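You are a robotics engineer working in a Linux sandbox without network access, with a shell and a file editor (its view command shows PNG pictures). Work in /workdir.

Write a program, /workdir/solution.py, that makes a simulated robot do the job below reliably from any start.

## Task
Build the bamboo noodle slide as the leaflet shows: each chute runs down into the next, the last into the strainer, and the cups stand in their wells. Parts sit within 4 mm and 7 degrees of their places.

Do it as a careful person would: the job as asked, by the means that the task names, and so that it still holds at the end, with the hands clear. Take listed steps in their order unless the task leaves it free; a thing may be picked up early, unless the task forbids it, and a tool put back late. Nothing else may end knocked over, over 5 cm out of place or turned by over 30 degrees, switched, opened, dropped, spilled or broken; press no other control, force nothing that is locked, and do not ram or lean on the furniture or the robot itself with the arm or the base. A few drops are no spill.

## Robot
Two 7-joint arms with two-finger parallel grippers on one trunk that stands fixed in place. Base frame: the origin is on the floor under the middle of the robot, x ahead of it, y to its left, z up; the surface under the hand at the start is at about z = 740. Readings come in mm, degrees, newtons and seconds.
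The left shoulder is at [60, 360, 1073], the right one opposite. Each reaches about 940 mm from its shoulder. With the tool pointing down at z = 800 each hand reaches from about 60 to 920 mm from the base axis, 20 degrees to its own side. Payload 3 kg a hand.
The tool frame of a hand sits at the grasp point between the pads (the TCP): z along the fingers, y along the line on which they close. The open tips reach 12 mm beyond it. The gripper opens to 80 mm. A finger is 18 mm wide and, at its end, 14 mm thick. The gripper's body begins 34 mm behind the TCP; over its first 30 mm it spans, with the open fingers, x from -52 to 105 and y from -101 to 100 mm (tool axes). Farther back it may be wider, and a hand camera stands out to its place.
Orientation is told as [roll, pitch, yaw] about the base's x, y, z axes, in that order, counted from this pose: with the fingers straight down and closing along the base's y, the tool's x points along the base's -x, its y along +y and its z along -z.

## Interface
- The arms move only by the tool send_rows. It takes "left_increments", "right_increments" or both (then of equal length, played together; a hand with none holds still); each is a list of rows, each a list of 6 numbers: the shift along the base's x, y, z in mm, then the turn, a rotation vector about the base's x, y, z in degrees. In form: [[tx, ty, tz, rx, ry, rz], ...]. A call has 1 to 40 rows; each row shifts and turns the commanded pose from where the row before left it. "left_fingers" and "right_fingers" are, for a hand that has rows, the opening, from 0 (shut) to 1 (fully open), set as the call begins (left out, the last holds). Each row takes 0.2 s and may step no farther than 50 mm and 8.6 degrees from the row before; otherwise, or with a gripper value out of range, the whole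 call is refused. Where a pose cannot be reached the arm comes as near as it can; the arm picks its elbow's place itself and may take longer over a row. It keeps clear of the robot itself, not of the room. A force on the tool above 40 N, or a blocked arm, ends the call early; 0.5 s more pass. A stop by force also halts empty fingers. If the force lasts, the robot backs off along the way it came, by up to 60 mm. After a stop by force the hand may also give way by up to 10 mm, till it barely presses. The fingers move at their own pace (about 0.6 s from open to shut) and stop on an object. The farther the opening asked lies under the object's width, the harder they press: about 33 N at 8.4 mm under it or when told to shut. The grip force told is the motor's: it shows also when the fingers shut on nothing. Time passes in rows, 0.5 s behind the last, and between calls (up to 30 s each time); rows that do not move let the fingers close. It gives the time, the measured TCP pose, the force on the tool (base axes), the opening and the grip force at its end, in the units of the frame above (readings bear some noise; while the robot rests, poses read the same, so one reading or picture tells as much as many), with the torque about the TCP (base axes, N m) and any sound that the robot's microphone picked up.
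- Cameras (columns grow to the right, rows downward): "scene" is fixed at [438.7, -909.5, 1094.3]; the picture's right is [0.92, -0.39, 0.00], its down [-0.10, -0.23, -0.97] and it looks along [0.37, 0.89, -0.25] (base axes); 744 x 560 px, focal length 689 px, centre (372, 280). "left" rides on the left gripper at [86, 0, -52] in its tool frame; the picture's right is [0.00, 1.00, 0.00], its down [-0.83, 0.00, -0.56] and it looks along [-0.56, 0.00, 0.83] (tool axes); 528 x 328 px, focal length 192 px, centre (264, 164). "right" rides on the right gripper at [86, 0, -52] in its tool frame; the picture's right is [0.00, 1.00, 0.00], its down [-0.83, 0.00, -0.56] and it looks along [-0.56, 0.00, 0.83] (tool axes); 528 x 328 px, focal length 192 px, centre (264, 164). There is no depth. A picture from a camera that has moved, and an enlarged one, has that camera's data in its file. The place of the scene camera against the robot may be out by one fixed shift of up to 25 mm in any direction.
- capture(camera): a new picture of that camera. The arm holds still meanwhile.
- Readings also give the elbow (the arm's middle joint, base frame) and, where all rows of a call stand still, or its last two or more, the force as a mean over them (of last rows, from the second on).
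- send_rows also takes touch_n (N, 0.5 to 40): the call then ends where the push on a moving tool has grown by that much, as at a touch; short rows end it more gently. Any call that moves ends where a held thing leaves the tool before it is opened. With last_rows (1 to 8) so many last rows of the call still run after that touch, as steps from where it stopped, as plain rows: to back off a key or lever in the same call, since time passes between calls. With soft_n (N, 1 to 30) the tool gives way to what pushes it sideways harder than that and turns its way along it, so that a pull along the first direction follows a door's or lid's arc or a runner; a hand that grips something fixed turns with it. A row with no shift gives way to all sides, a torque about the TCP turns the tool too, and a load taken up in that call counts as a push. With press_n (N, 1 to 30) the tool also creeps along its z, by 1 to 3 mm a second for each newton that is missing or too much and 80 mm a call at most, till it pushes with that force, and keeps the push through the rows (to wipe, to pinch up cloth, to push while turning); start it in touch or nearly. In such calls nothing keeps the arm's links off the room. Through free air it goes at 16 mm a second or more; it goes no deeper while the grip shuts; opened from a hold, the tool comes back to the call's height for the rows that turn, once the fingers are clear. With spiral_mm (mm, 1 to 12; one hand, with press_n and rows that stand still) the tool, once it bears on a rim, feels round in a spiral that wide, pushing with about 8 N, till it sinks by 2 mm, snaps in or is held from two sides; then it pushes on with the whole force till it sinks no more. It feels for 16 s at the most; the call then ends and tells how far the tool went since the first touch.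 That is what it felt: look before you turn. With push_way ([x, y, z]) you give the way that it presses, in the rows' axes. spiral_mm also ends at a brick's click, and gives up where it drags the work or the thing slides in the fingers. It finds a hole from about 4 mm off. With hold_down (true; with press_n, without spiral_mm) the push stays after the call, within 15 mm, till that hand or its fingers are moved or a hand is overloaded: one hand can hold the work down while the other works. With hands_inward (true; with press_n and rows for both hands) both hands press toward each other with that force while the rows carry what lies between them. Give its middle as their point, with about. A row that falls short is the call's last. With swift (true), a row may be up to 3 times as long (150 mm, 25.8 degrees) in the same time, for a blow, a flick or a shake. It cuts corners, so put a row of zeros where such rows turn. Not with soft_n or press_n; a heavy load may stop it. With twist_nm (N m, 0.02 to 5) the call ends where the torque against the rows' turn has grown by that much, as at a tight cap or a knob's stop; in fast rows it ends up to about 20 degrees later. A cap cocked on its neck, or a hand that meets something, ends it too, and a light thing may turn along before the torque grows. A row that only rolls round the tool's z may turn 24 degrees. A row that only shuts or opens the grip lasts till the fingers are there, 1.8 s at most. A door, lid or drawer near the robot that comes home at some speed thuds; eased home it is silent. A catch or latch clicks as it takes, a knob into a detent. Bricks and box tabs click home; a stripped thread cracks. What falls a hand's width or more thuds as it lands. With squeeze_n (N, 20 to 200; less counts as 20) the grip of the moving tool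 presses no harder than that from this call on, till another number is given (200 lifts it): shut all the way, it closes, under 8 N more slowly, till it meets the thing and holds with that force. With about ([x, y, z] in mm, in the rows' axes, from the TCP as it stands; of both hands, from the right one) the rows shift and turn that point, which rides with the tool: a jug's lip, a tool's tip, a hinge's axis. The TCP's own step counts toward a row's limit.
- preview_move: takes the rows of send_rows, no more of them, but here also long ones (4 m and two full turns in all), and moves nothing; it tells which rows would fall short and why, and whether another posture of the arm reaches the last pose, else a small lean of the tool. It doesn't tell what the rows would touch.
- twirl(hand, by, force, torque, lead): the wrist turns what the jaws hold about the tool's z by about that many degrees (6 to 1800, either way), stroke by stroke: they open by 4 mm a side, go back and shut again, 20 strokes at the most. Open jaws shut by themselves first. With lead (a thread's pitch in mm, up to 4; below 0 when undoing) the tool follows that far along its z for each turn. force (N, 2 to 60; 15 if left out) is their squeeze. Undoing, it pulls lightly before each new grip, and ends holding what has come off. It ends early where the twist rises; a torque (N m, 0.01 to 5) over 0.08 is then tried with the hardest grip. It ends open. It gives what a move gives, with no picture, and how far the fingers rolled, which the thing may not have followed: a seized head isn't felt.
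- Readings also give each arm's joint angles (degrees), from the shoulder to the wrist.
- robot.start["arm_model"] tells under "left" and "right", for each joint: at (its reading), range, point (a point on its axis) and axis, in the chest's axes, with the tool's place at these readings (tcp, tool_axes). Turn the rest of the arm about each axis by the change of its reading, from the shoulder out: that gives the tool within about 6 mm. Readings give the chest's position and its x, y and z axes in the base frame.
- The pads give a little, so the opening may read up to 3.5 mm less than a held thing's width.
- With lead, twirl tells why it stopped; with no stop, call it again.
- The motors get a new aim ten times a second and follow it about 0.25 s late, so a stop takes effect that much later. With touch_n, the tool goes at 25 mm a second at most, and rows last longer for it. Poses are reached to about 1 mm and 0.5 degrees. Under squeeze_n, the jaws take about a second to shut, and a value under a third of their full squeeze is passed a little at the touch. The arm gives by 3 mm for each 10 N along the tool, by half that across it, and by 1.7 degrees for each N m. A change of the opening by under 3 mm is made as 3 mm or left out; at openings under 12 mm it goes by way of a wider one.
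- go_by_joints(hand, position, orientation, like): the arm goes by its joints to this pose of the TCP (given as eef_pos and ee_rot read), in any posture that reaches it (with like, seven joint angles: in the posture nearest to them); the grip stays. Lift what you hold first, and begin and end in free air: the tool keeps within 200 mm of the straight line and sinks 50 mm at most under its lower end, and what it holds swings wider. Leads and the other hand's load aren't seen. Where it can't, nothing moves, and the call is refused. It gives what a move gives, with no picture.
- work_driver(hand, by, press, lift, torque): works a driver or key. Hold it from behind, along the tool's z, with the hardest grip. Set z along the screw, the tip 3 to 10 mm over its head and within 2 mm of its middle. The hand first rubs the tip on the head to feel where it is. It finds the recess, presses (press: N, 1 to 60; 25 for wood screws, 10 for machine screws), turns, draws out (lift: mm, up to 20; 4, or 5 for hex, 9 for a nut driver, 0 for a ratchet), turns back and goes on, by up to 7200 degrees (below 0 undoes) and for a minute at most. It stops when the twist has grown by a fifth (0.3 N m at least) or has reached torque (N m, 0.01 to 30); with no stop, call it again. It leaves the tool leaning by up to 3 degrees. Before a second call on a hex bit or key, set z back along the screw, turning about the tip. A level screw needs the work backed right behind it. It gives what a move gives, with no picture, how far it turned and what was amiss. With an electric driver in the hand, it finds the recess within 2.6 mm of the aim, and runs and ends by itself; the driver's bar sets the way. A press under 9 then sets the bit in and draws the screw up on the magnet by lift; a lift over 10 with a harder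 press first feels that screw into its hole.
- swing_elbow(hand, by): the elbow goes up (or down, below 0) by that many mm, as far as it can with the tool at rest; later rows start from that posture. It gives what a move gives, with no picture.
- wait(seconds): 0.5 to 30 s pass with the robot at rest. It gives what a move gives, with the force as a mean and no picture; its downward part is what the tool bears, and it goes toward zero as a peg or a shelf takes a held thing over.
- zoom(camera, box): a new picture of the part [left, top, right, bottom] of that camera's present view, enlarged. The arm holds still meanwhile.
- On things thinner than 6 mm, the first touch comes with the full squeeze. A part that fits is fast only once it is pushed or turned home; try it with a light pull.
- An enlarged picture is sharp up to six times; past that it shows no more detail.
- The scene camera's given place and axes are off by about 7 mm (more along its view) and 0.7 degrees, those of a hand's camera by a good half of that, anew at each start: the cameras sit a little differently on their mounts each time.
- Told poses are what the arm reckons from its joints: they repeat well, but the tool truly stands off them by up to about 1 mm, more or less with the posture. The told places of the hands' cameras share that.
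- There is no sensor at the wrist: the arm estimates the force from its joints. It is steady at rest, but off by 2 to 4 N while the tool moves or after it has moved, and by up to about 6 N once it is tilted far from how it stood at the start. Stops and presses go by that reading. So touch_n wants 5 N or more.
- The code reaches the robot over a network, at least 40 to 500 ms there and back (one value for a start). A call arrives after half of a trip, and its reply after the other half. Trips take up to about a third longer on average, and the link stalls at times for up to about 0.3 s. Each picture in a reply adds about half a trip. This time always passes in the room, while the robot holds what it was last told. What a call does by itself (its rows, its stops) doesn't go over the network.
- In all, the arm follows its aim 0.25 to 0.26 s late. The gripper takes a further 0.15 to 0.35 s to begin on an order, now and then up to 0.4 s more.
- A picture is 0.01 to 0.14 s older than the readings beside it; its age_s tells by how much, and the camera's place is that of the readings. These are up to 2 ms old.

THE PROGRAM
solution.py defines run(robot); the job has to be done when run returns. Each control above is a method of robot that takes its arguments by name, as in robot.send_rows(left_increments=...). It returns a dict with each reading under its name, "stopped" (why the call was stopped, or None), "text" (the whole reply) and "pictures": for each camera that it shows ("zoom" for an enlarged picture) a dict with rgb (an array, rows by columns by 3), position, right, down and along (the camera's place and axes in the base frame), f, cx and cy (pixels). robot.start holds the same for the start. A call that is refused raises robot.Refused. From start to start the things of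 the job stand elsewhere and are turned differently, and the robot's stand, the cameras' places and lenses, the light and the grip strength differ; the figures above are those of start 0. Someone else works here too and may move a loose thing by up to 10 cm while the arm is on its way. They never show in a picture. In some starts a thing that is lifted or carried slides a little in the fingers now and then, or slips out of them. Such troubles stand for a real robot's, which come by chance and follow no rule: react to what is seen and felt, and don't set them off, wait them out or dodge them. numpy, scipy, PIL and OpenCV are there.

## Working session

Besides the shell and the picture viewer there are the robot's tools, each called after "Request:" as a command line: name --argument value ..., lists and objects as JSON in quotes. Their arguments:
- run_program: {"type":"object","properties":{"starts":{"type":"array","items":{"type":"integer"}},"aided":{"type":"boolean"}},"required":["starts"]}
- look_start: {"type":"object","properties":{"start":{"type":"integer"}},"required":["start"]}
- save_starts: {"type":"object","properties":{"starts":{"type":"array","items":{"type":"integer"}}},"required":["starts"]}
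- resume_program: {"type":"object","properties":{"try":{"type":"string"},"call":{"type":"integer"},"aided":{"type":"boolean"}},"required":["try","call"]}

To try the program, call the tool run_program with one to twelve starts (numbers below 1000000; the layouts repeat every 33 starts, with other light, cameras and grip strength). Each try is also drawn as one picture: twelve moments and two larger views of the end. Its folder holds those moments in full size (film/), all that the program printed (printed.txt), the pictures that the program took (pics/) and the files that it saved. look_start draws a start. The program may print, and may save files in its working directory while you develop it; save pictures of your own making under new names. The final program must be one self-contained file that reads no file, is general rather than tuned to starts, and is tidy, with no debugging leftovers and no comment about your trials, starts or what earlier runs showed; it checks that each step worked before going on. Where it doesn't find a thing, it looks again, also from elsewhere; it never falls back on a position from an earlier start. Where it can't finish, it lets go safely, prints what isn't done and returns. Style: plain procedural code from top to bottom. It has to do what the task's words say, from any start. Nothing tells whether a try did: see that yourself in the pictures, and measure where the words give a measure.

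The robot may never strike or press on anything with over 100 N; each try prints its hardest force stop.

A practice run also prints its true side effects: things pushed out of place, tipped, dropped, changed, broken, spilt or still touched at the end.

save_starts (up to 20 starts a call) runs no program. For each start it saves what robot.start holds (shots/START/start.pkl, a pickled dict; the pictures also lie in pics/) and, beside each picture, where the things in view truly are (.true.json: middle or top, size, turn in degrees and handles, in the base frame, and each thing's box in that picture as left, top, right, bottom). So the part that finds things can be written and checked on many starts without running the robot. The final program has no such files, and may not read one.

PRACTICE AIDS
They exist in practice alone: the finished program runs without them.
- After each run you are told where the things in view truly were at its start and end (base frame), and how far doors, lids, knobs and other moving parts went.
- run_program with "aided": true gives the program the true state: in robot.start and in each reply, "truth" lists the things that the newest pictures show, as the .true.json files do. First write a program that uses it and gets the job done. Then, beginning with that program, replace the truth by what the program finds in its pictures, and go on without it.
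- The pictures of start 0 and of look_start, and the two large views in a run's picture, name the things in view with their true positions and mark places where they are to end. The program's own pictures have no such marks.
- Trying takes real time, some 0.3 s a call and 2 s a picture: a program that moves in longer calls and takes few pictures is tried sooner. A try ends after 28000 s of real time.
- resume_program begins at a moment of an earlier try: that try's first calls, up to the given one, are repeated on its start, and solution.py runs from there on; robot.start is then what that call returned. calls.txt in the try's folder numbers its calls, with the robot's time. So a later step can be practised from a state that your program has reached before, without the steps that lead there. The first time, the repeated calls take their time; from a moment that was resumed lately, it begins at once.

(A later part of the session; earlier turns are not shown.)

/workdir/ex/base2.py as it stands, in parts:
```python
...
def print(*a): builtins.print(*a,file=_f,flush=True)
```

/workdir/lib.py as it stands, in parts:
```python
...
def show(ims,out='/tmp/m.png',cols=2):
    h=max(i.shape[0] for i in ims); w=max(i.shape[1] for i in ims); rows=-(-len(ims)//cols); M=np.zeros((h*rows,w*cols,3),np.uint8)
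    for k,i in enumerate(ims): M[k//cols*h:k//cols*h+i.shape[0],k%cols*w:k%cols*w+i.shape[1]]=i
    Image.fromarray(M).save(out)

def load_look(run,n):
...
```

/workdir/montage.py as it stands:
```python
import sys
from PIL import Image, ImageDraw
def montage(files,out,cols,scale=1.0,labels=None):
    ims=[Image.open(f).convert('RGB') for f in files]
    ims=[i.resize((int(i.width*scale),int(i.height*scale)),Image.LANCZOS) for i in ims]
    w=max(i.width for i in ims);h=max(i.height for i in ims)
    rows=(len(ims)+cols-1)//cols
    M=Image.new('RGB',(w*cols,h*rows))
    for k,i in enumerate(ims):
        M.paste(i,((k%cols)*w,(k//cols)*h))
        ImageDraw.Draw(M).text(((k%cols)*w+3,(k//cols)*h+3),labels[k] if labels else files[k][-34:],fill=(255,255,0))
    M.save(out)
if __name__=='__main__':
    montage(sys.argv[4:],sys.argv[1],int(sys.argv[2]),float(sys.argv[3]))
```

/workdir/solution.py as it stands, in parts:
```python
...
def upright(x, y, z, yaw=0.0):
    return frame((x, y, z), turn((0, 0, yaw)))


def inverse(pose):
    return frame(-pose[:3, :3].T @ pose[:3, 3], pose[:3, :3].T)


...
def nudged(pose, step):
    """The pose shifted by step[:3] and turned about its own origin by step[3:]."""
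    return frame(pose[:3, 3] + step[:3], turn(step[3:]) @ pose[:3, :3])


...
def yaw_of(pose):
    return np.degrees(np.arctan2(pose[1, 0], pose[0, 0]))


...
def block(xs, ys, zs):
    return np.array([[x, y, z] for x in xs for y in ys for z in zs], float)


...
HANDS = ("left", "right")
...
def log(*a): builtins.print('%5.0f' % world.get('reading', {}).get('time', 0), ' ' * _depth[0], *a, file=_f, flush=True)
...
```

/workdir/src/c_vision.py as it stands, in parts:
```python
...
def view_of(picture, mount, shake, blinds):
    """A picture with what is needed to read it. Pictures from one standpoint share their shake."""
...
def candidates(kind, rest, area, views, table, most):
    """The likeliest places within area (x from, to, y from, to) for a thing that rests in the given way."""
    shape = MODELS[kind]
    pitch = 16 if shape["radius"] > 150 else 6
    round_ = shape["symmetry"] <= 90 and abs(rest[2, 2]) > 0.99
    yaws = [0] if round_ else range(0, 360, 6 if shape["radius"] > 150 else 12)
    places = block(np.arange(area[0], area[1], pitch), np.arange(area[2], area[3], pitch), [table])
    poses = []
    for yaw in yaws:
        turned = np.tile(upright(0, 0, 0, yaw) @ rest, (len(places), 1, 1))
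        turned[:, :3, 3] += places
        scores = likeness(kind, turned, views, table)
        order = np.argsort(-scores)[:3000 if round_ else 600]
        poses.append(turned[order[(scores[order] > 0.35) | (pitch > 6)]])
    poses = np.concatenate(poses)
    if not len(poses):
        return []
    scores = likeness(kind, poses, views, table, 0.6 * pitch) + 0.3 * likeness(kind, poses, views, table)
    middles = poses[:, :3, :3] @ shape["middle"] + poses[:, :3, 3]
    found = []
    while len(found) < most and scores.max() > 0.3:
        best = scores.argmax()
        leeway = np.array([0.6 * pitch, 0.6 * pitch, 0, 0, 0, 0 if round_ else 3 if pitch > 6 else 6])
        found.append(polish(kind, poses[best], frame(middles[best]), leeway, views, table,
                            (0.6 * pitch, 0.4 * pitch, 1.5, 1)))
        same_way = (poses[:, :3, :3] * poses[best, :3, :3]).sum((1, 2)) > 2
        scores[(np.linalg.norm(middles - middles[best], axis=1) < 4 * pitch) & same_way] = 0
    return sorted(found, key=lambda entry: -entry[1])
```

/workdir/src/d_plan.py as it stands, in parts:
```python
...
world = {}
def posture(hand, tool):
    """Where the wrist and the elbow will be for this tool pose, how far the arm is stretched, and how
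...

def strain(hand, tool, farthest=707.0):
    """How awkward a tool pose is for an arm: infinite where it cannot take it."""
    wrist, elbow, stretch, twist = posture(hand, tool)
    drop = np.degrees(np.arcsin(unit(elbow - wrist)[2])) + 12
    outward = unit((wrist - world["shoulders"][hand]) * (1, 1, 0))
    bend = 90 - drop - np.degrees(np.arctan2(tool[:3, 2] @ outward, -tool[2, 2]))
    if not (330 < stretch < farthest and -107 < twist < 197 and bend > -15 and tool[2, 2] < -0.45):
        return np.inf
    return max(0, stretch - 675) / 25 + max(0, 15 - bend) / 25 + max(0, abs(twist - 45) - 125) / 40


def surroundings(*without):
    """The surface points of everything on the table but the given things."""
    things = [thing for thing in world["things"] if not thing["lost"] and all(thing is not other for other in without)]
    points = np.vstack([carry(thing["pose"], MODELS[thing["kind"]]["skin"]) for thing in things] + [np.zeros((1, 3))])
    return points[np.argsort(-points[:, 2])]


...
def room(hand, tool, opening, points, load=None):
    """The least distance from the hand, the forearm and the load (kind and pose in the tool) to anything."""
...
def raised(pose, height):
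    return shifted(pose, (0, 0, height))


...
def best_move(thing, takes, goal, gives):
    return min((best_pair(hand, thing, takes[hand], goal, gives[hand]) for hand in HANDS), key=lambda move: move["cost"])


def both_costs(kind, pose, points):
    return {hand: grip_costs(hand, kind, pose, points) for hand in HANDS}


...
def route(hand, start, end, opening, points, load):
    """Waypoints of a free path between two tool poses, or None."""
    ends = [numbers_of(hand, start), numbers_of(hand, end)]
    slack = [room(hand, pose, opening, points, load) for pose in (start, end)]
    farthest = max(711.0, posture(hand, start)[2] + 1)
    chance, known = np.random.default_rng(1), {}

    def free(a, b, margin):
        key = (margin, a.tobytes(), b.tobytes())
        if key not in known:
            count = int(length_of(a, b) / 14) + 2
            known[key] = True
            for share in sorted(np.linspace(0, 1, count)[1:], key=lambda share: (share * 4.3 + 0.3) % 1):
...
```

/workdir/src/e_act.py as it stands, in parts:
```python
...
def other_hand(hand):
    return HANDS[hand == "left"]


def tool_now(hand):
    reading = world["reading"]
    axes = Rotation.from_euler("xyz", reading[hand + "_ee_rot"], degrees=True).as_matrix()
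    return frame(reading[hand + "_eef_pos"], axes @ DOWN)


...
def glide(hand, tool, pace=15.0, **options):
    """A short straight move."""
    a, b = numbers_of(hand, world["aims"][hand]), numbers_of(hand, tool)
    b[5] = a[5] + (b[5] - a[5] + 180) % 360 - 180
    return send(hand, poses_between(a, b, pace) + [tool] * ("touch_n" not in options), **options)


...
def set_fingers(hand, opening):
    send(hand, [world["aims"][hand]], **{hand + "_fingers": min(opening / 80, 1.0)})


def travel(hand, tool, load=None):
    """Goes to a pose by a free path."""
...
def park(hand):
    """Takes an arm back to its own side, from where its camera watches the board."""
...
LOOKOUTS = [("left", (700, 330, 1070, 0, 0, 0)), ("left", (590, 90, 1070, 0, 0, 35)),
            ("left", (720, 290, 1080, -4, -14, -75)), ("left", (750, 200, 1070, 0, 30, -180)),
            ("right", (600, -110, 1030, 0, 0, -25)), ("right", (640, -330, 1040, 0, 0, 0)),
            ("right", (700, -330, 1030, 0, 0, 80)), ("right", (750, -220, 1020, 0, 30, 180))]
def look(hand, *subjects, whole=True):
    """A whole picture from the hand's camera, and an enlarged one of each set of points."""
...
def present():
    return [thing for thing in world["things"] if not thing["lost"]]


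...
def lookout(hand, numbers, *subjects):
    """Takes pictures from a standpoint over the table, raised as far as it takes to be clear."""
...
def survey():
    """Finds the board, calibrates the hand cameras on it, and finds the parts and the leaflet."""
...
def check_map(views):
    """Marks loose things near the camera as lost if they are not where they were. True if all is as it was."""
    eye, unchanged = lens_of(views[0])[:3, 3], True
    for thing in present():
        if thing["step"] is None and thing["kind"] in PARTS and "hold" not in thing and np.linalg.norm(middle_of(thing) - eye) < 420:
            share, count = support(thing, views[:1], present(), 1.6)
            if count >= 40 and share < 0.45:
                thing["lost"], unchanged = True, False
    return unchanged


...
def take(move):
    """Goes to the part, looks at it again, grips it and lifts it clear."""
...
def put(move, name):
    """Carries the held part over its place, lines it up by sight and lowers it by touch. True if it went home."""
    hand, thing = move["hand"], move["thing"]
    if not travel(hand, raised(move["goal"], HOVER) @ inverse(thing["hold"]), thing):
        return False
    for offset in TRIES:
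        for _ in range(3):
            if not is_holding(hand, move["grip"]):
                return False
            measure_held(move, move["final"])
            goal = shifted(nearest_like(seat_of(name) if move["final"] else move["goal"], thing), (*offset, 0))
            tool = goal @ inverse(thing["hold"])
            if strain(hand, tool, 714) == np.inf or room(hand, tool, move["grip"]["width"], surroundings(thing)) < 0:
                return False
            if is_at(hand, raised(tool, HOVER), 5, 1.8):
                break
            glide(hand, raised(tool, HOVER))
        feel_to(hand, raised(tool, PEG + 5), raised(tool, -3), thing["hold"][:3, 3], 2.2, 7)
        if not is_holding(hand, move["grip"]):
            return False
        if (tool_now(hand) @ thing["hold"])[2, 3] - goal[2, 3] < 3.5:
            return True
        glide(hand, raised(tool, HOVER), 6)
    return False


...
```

View /tmp/m.png

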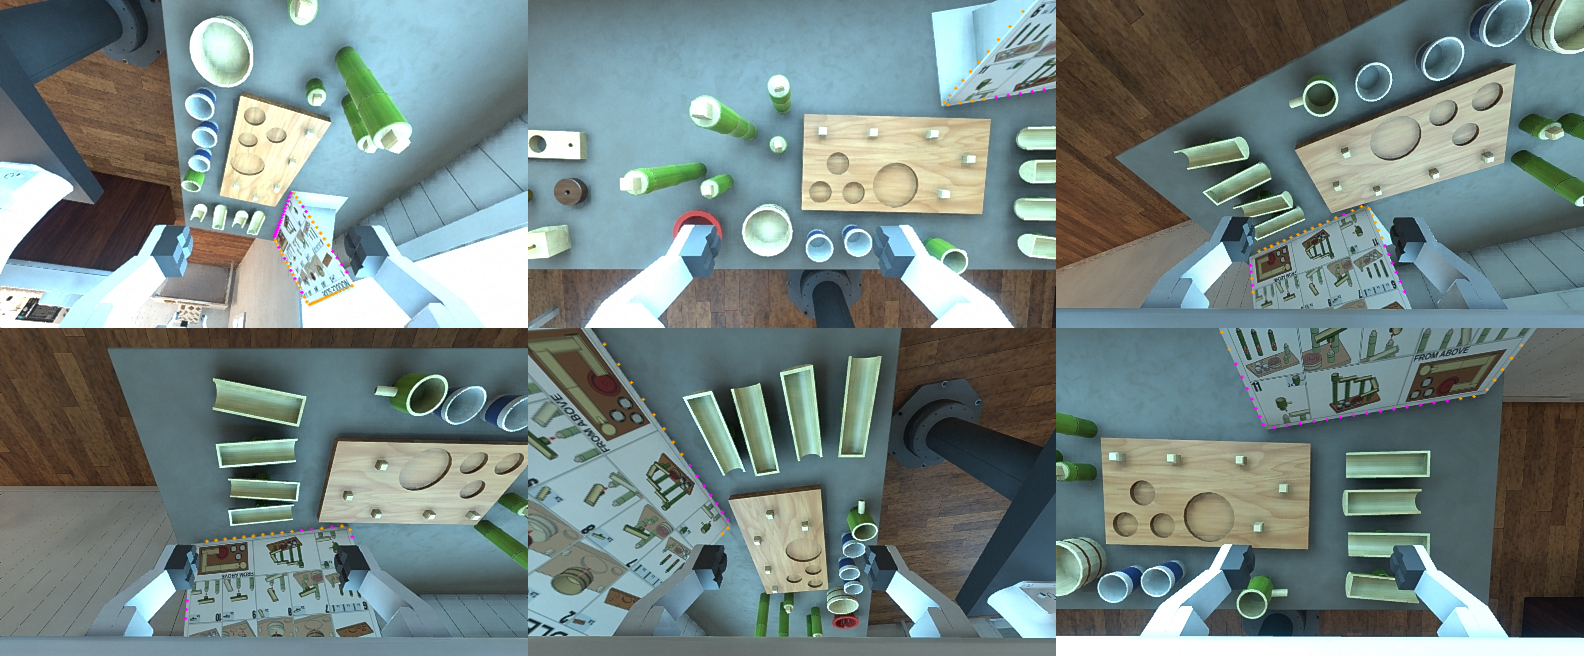

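```bash
cd /workdir && python3 - <<'E'
p='src/c_vision.py'; s=open(p).read()
s=s.replace('''    yaws = [0] if round_ else range(0, 360, 6 if shape["radius"] > 150 else 12)
''','''    yaws = [0] if round_ else range(-60, 61, 6) if kind == "leaflet" else range(0, 360, 6 if pitch > 6 else 12)
''')
s=s.replace('''[:3000 if round_ else 600]''','''[:3000 if round_ or kind == "leaflet" else 600]''')
open(p,'w').write(s)
p='src/d_plan.py'; s=open(p).read()
s=s.replace('def strain(hand, tool, farthest=707.0):','def strain(hand, tool, farthest=715.0):')
s=s.replace('''    return max(0, stretch - 675) / 25 + max(0, 15 - bend) / 25''','''    return max(0, stretch - 675) / 25 + max(0, stretch - 705) / 2 + max(0, 15 - bend) / 25''')
s=s.replace('''farthest = max(711.0, posture(hand, start)[2] + 1)''','''farthest = max(711.0, posture(hand, start)[2] + 1, posture(hand, end)[2] + 1)''')
open(p,'w').write(s)
p='src/e_act.py'; s=open(p).read()
s=s.replace('strain(hand, tool, 714)','strain(hand, tool, 718)').replace('count >= 40 and share < 0.45','count >= 40 and share < 0.33')
open(p,'w').write(s)
E
python3 t7.py 010_start12 | head -3; python3 t5.py 2 11
cat > build.sh <<'E'
#!/bin/bash
# build.sh [debug [extra.py]]
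cd /workdir
if [ "$1" = debug ]; then cat src/[0-9a-z]*.py $2 > solution.py; else cat src/[0-9a-y]*.py > solution.py; fi
python3 -m py_compile solution.py && wc -l solution.py
E
cat > ex/drop.py <<'E'

# ---- experiment: let go of some parts in the air, then look
def _dropper(robot):
    chest = np.array(robot.start["chest position"])
    world.update(robot=robot, reading=robot.start, things=[], board=None, table=740.0, cameras={}, aims={},
                 shoulders={hand: chest + robot.start["arm_model"][hand]["point"][0] for hand in HANDS})
    for hand in HANDS:
        camera = view_of(robot.start["pictures"][hand], np.zeros(6), np.zeros(6), [])
        world["cameras"][hand] = dict(camera, told=inverse(tool_now(hand)) @ camera["told"])
        world["aims"][hand] = tool_now(hand)
    survey()
    rng = np.random.default_rng(int(abs(robot.start['left_eef_pos'][0] * 10)))
    B = world['board']['pose'][:3, 3]
    spots_ = [(B[0], B[1] + 120), (B[0], B[1] - 110), (620, 540), (930, 70), (760, 530), (700, -470)]
    kinds = ['post %d' % rng.integers(3, 6), 'post %d' % rng.integers(1, 3), 'cup', 'chute', 'chute', 'spout']
    order = rng.permutation(6)
    for kind, k in zip(kinds, order):
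        best = dict(cost=np.inf)
        for thing in [t for t in present() if t['kind'] == kind and not t['moves']]:
            pts = surroundings(thing); goal = upright(*spots_[k], 740 + rng.uniform(80, 170), yaw_of(thing['pose']))
            m = best_move(thing, both_costs(kind, thing['pose'], pts), goal, both_costs(kind, goal, pts))
            if m['cost'] < best['cost']: best = dict(m, final=False)
        if best['cost'] == np.inf: continue
        hand, thing = best['hand'], best['thing']; park(other_hand(hand))
        if not (take(best) or (not thing['lost'] and take(best))): continue
        tool = best['goal'] @ inverse(thing['hold'])
        travel(hand, tool, thing)
        for _ in range(20):
            a = rng.uniform(0, 2 * np.pi); t2 = nudged(tool, np.r_[0, 0, 0, 45 * np.cos(a), 45 * np.sin(a), 0])
            if strain(hand, t2) < 1.5 and room(hand, t2, 60, surroundings(thing), (kind, thing['hold'])) > 10: glide(hand, t2); break
        set_fingers(hand, 80); thing.pop('hold'); thing['lost'] = True; thing['moves'] = 1
        log('NOTE dropped', kind, spots_[k])
        glide(hand, raised(world['aims'][hand], 50))
    log('NOTE looking')
    for hand in HANDS: park(hand)
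    for hand in HANDS:
        set_fingers(hand, 80)
        for numbers in (numbers for side, numbers in LOOKOUTS if side == hand):
            lookout(hand, numbers, block((680, 880), (-190, 170), [760]))
        park(hand)
_run = _dropper
E
./build.sh debug ex/drop.py
```

```text
010_start12 18s MB 308 max err 1.2 [] [ 927.1  -322.77] 9.1
    [ 927.23 -323.13] 9 0.69 (np.float64(0.5701754385964912), 228)
    [ 937.02 -370.89] 10 0.54 (np.float64(0.42272727272727273), 220)
2 24 3 post 1[post 1>630,-35] l 1.6 w33 l0; post 2[post 2>600,-35] l 0.1 w33 l0; post 3 l 3.2 w33 l43; chute 1 r 3.0 w43 l12; chute 2 r 2.4 w4 l31; chute 4 FAIL
11 50 14 post 1[post 3>600,35] l 0.0 w33 l0; post 1[post 1>600,175] l 3.4 w33 l12 NOROUTE1 NOROUTE2; post 2[post 2>600,-70] l 1.5 w33 l12; chute 4[chute>600,35] r 6.7 w43 l12; chute 4 l 2.1 w4 l30
1474 solution.py
```

Request:
run_program --starts '[0,1,3,5,8,10]' --aided true

```text
start 0: the program ran to its end; ended at 323 s after 142 calls; force stops 0; side effects: somen spout on the floor; picture: runs/011_start0/film.png
truly, at the start (base frame, mm): noodle slide board middle [754.0, -25.0, 759.0], turned -91.0 degrees; shortest bamboo post middle [783.0, 271.0, 769.0], turned -129.0 degrees; short bamboo post middle [873.0, 291.0, 790.0], turned -63.0 degrees; medium bamboo post middle [823.0, 208.0, 812.0], turned -98.0 degrees; tall bamboo post middle [759.0, 371.0, 833.0], turned -52.0 degrees; tallest bamboo post middle [938.0, 209.0, 855.0], turned -72.0 degrees; bamboo chute middle [591.0, -306.0, 765.0], turned -74.0 degrees; bamboo chute middle [677.0, -309.0, 765.0], turned 85.0 degrees; bamboo chute middle [768.0, -337.0, 765.0], turned -91.0 degrees; bamboo chute middle [887.0, -327.0, 765.0], turned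 88.0 degrees; bamboo water spout middle [593.0, -137.0, 773.0], turned -108.0 degrees; wooden tub middle [604.0, 257.0, 762.0], turned -86.0 degrees; red strainer middle [664.0, 415.0, 765.0], turned -91.0 degrees; dipping cup middle [604.0, 148.0, 764.0], turned -95.0 degrees; dipping cup middle [591.0, 70.0, 764.0], turned -92.0 degrees; dipping cup middle [599.0, -4.0, 764.0], turned -93.0 degrees
truly, at the end (base frame, mm): noodle slide board middle [754.0, -25.0, 759.0], turned -91.0 degrees; shortest bamboo post middle [813.0, 364.0, 769.0], turned -124.0 degrees; short bamboo post middle [873.0, 291.0, 790.0], turned -63.0 degrees; medium bamboo post middle [724.0, 613.0, 757.0], turned -105.0 degrees; tall bamboo post middle [759.0, 371.0, 833.0], turned -52.0 degrees; tallest bamboo post middle [938.0, 209.0, 855.0], turned -72.0 degrees; bamboo chute middle [1087.0, 170.0, 760.0], turned -52.0 degrees; bamboo chute middle [785.0, 47.0, 782.0], turned 60.0 degrees; bamboo chute middle [768.0, -337.0, 765.0], turned -91.0 degrees; bamboo chute middle [887.0, -327.0, 765.0], turned 88.0 degrees; bamboo water spout middle [-274.0, 439.0, 21.0], turned 173.0 degrees; wooden tub middle [604.0, 257.0, 762.0], turned -86.0 degrees; red strainer middle [664.0, 415.0, 765.0], turned -91.0 degrees; dipping cup middle [604.0, 148.0, 764.0], turned -95.0 degrees; dipping cup middle [591.0, 70.0, 764.0], turned -92.0 degrees; dipping cup middle [720.0, -440.0, 764.0], turned -67.0 degrees

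start 1: the program ran to its end; ended at 269 s after 138 calls; force stops 0; side effects: none; picture: runs/011_start1/film.png
truly, at the start (base frame, mm): noodle slide board middle [794.0, -16.0, 759.0], turned -91.0 degrees; shortest bamboo post middle [720.0, 252.0, 769.0], turned -85.0 degrees; short bamboo post middle [760.0, 313.0, 790.0], turned -129.0 degrees; medium bamboo post middle [828.0, 227.0, 812.0], turned -85.0 degrees; tall bamboo post middle [851.0, 369.0, 833.0], turned -64.0 degrees; tallest bamboo post middle [865.0, 292.0, 855.0], turned -78.0 degrees; bamboo chute middle [605.0, -284.0, 765.0], turned -92.0 degrees; bamboo chute middle [692.0, -307.0, 765.0], turned 92.0 degrees; bamboo chute middle [766.0, -353.0, 765.0], turned -90.0 degrees; bamboo chute middle [860.0, -329.0, 765.0], turned 85.0 degrees; bamboo water spout middle [615.0, -143.0, 773.0], turned -101.0 degrees; wooden tub middle [625.0, 250.0, 762.0], turned -88.0 degrees; red strainer middle [704.0, 451.0, 765.0], turned -118.0 degrees; dipping cup middle [635.0, 131.0, 764.0], turned -108.0 degrees; dipping cup middle [584.0, 43.0, 764.0], turned -74.0 degrees; dipping cup middle [602.0, -44.0, 764.0], turned -78.0 degrees
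truly, at the end (base frame, mm): noodle slide board middle [794.0, -16.0, 759.0], turned -91.0 degrees; shortest bamboo post middle [720.0, 252.0, 769.0], turned -85.0 degrees; short bamboo post middle [760.0, 313.0, 790.0], turned -129.0 degrees; medium bamboo post middle [828.0, 227.0, 812.0], turned -85.0 degrees; tall bamboo post middle [851.0, 369.0, 833.0], turned -64.0 degrees; tallest bamboo post middle [782.0, 488.0, 757.0], turned -151.0 degrees; bamboo chute middle [615.0, 603.0, 765.0], turned -93.0 degrees; bamboo chute middle [822.0, 70.0, 787.0], turned 15.0 degrees; bamboo chute middle [766.0, -353.0, 765.0], turned -90.0 degrees; bamboo chute middle [860.0, -329.0, 765.0], turned 85.0 degrees; bamboo water spout middle [1059.0, 68.0, 761.0], turned -67.0 degrees; wooden tub middle [625.0, 250.0, 762.0], turned -88.0 degrees; red strainer middle [704.0, 451.0, 765.0], turned -118.0 degrees; dipping cup middle [635.0, 131.0, 764.0], turned -108.0 degrees; dipping cup middle [794.0, -124.0, 786.0], turned -74.0 degrees; dipping cup middle [602.0, -44.0, 764.0], turned -78.0 degrees

start 3: the program ran to its end; ended at 268 s after 141 calls; force stops 0; side effects: none; picture: runs/011_start3/film.png
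truly, at the start (base frame, mm): noodle slide board middle [764.0, -8.0, 759.0], turned -96.0 degrees; shortest bamboo post middle [720.0, 238.0, 769.0], turned -102.0 degrees; short bamboo post middle [739.0, 309.0, 790.0], turned -124.0 degrees; medium bamboo post middle [835.0, 267.0, 812.0], turned -96.0 degrees; tall bamboo post middle [740.0, 376.0, 833.0], turned -104.0 degrees; tallest bamboo post middle [855.0, 338.0, 855.0], turned -49.0 degrees; bamboo chute middle [601.0, -290.0, 765.0], turned -94.0 degrees; bamboo chute middle [684.0, -335.0, 765.0], turned 84.0 degrees; bamboo chute middle [762.0, -305.0, 765.0], turned -99.0 degrees; bamboo chute middle [845.0, -337.0, 765.0], turned 89.0 degrees; bamboo water spout middle [592.0, -137.0, 773.0], turned -101.0 degrees; wooden tub middle [622.0, 260.0, 762.0], turned -90.0 degrees; red strainer middle [626.0, 401.0, 765.0], turned -64.0 degrees; dipping cup middle [598.0, 154.0, 764.0], turned -79.0 degrees; dipping cup middle [590.0, 45.0, 764.0], turned -102.0 degrees; dipping cup middle [588.0, -34.0, 764.0], turned -84.0 degrees
truly, at the end (base frame, mm): noodle slide board middle [764.0, -8.0, 759.0], turned -96.0 degrees; shortest bamboo post middle [780.0, 241.0, 769.0], turned -101.0 degrees; short bamboo post middle [739.0, 309.0, 790.0], turned -124.0 degrees; medium bamboo post middle [835.0, 267.0, 812.0], turned -96.0 degrees; tall bamboo post middle [740.0, 376.0, 833.0], turned -104.0 degrees; tallest bamboo post middle [854.0, 543.0, 757.0], turned -111.0 degrees; bamboo chute middle [738.0, -427.0, 766.0], turned -91.0 degrees; bamboo chute middle [678.0, -319.0, 765.0], turned 95.0 degrees; bamboo chute middle [761.0, -305.0, 765.0], turned -92.0 degrees; bamboo chute middle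 [770.0, -94.0, 787.0], turned 99.0 degrees; bamboo water spout middle [896.0, 50.0, 767.0], turned -111.0 degrees; wooden tub middle [622.0, 260.0, 762.0], turned -90.0 degrees; red strainer middle [626.0, 401.0, 765.0], turned -64.0 degrees; dipping cup middle [598.0, 154.0, 764.0], turned -79.0 degrees; dipping cup middle [827.0, 211.0, 764.0], turned 92.0 degrees; dipping cup middle [588.0, -34.0, 764.0], turned -84.0 degrees

start 5: the program ran to its end; ended at 266 s after 131 calls; force stops 0; side effects: none; picture: runs/011_start5/film.png
truly, at the start (base frame, mm): noodle slide board middle [798.0, -5.0, 759.0], turned -94.0 degrees; shortest bamboo post middle [731.0, 225.0, 769.0], turned -97.0 degrees; short bamboo post middle [784.0, 315.0, 790.0], turned -121.0 degrees; medium bamboo post middle [788.0, 246.0, 812.0], turned -93.0 degrees; tall bamboo post middle [844.0, 414.0, 833.0], turned -119.0 degrees; tallest bamboo post middle [878.0, 249.0, 855.0], turned -100.0 degrees; bamboo chute middle [594.0, -322.0, 765.0], turned -74.0 degrees; bamboo chute middle [686.0, -308.0, 765.0], turned 91.0 degrees; bamboo chute middle [760.0, -308.0, 765.0], turned -93.0 degrees; bamboo chute middle [828.0, -289.0, 765.0], turned 85.0 degrees; bamboo water spout middle [632.0, -132.0, 773.0], turned -90.0 degrees; wooden tub middle [633.0, 261.0, 762.0], turned -91.0 degrees; red strainer middle [692.0, 393.0, 765.0], turned -86.0 degrees; dipping cup middle [620.0, 152.0, 764.0], turned -97.0 degrees; dipping cup middle [604.0, 56.0, 764.0], turned -94.0 degrees; dipping cup middle [632.0, -35.0, 764.0], turned -87.0 degrees
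truly, at the end (base frame, mm): noodle slide board middle [798.0, -5.0, 759.0], turned -94.0 degrees; shortest bamboo post middle [731.0, 225.0, 769.0], turned -97.0 degrees; short bamboo post middle [687.0, 473.0, 757.0], turned -170.0 degrees; medium bamboo post middle [788.0, 246.0, 812.0], turned -93.0 degrees; tall bamboo post middle [844.0, 414.0, 833.0], turned -119.0 degrees; tallest bamboo post middle [831.0, 585.0, 757.0], turned -52.0 degrees; bamboo chute middle [578.0, -269.0, 765.0], turned -74.0 degrees; bamboo chute middle [686.0, -308.0, 765.0], turned 91.0 degrees; bamboo chute middle [760.0, -308.0, 765.0], turned -93.0 degrees; bamboo chute middle [828.0, -289.0, 765.0], turned 85.0 degrees; bamboo water spout middle [892.0, 95.0, 785.0], turned -63.0 degrees; wooden tub middle [628.0, 248.0, 762.0], turned -85.0 degrees; red strainer middle [615.0, 342.0, 770.0], turned -7.0 degrees; dipping cup middle [620.0, 152.0, 764.0], turned -97.0 degrees; dipping cup middle [856.0, -41.0, 786.0], turned -21.0 degrees; dipping cup middle [632.0, -35.0, 764.0], turned -87.0 degrees

start 8: the program ran to its end; ended at 233 s after 120 calls; force stops 0; side effects: none; picture: runs/011_start8/film.png
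truly, at the start (base frame, mm): noodle slide board middle [808.0, -4.0, 759.0], turned -95.0 degrees; shortest bamboo post middle [740.0, 233.0, 769.0], turned -95.0 degrees; short bamboo post middle [750.0, 291.0, 790.0], turned -105.0 degrees; medium bamboo post middle [832.0, 248.0, 812.0], turned -115.0 degrees; tall bamboo post middle [794.0, 366.0, 833.0], turned -81.0 degrees; tallest bamboo post middle [897.0, 275.0, 855.0], turned -94.0 degrees; bamboo chute middle [584.0, -297.0, 765.0], turned -90.0 degrees; bamboo chute middle [662.0, -344.0, 765.0], turned 90.0 degrees; bamboo chute middle [759.0, -343.0, 765.0], turned -90.0 degrees; bamboo chute middle [840.0, -318.0, 765.0], turned 96.0 degrees; bamboo water spout middle [594.0, -140.0, 773.0], turned -82.0 degrees; wooden tub middle [623.0, 232.0, 762.0], turned -88.0 degrees; red strainer middle [693.0, 408.0, 765.0], turned -102.0 degrees; dipping cup middle [616.0, 126.0, 764.0], turned -91.0 degrees; dipping cup middle [602.0, 38.0, 764.0], turned -93.0 degrees; dipping cup middle [624.0, -40.0, 764.0], turned -94.0 degrees
truly, at the end (base frame, mm): noodle slide board middle [808.0, -4.0, 759.0], turned -95.0 degrees; shortest bamboo post middle [740.0, 233.0, 769.0], turned -95.0 degrees; short bamboo post middle [731.0, 587.0, 757.0], turned -100.0 degrees; medium bamboo post middle [832.0, 248.0, 812.0], turned -115.0 degrees; tall bamboo post middle [794.0, 366.0, 833.0], turned -81.0 degrees; tallest bamboo post middle [897.0, 275.0, 855.0], turned -94.0 degrees; bamboo chute middle [759.0, 55.0, 782.0], turned -77.0 degrees; bamboo chute middle [662.0, -344.0, 765.0], turned 90.0 degrees; bamboo chute middle [846.0, -119.0, 782.0], turned -25.0 degrees; bamboo chute middle [840.0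, -318.0, 765.0], turned 96.0 degrees; bamboo water spout middle [594.0, -140.0, 773.0], turned -82.0 degrees; wooden tub middle [623.0, 232.0, 762.0], turned -88.0 degrees; red strainer middle [693.0, 408.0, 765.0], turned -102.0 degrees; dipping cup middle [616.0, 126.0, 764.0], turned -91.0 degrees; dipping cup middle [636.0, 586.0, 764.0], turned -93.0 degrees; dipping cup middle [624.0, -40.0, 764.0], turned -94.0 degrees

start 10: the program ran to its end; ended at 306 s after 149 calls; force stops 0; side effects: none; picture: runs/011_start10/film.png
truly, at the start (base frame, mm): noodle slide board middle [774.0, -10.0, 759.0], turned -89.0 degrees; shortest bamboo post middle [759.0, 245.0, 769.0], turned -127.0 degrees; short bamboo post middle [821.0, 227.0, 790.0], turned -64.0 degrees; medium bamboo post middle [914.0, 175.0, 812.0], turned -115.0 degrees; tall bamboo post middle [806.0, 375.0, 833.0], turned -121.0 degrees; tallest bamboo post middle [884.0, 284.0, 855.0], turned -97.0 degrees; bamboo chute middle [615.0, -343.0, 765.0], turned -89.0 degrees; bamboo chute middle [688.0, -294.0, 765.0], turned 86.0 degrees; bamboo chute middle [772.0, -304.0, 765.0], turned -93.0 degrees; bamboo chute middle [860.0, -293.0, 765.0], turned 76.0 degrees; bamboo water spout middle [602.0, -162.0, 773.0], turned -93.0 degrees; wooden tub middle [633.0, 263.0, 762.0], turned -93.0 degrees; red strainer middle [678.0, 424.0, 765.0], turned -86.0 degrees; dipping cup middle [616.0, 165.0, 764.0], turned -85.0 degrees; dipping cup middle [599.0, 39.0, 764.0], turned -70.0 degrees; dipping cup middle [619.0, -56.0, 764.0], turned -80.0 degrees
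truly, at the end (base frame, mm): noodle slide board middle [774.0, -10.0, 759.0], turned -89.0 degrees; shortest bamboo post middle [759.0, 245.0, 769.0], turned -127.0 degrees; short bamboo post middle [823.0, 436.0, 757.0], turned -156.0 degrees; medium bamboo post middle [914.0, 175.0, 812.0], turned -115.0 degrees; tall bamboo post middle [806.0, 375.0, 833.0], turned -121.0 degrees; tallest bamboo post middle [1043.0, 45.0, 757.0], turned -138.0 degrees; bamboo chute middle [612.0, 557.0, 765.0], turned -144.0 degrees; bamboo chute middle [688.0, -294.0, 765.0], turned 86.0 degrees; bamboo chute middle [698.0, -529.0, 765.0], turned -89.0 degrees; bamboo chute middle [860.0, -293.0, 765.0], turned 76.0 degrees; bamboo water spout middle [862.0, -135.0, 783.0], turned -86.0 degrees; wooden tub middle [633.0, 263.0, 762.0], turned -93.0 degrees; red strainer middle [678.0, 424.0, 765.0], turned -86.0 degrees; dipping cup middle [616.0, 165.0, 764.0], turned -85.0 degrees; dipping cup middle [599.0, 39.0, 764.0], turned -70.0 degrees; dipping cup middle [770.0, 108.0, 778.0], turned -95.0 degrees
```

```bash
cd /workdir && for s in 0 1 3 5 8 10; do echo $s $(grep -A40 "NOTE looking" runs/011_start$s/out.txt | grep -o "look0[0-9]*" | tr '\n' ' '); done; grep -h "STOP\|SOUND" runs/011_start*/out.txt | cut -c1-200 | head -20; cat > t10.py <<'E'
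from lib import *
import re
def final_looks(s):
    L=open('runs/011_start%d/out.txt'%s).read().split('NOTE looking')[1]
    return [int(n) for n in re.findall(r'look(\d+)',L)]
if __name__=='__main__':
  ims=[]
  for s,ks in ((0,(3,)),(1,(3,)),(3,(3,)),(5,(3,)),(8,(3,)),(10,(3,))):
    for k in ks: ims.append(load_look('011_start%d'%s,final_looks(s)[k])['views'][0]['rgb'])
  show([cv2.resize(i,None,fx=1.3,fy=1.3) for i in ims],cols=2)
  print(load_look('011_start10',final_looks(10)[3])['truth'][5])
E
python3 t10.py
```

```text
0 look015 look016 look017 look018 look019 look020 look021 look022
1 look014 look015 look016 look017 look018 look019 look020 look021
3 look016 look017 look018 look019 look020 look021 look022 look023
5 look015 look016 look017 look018 look019 look020 look021 look022
8 look013 look014 look015 look016 look017 look018 look019 look020
10 look015 look016 look017 look018 look019 look020 look021 look022
{'name': 'tallest bamboo post', 'centre': [1043.0, 45.0, 757.0], 'size': [34.0, 34.0, 230.0], 'yaw': -138.0, 'tilt': 90, 'foot_top_z': [734.0, 780.0]}
```

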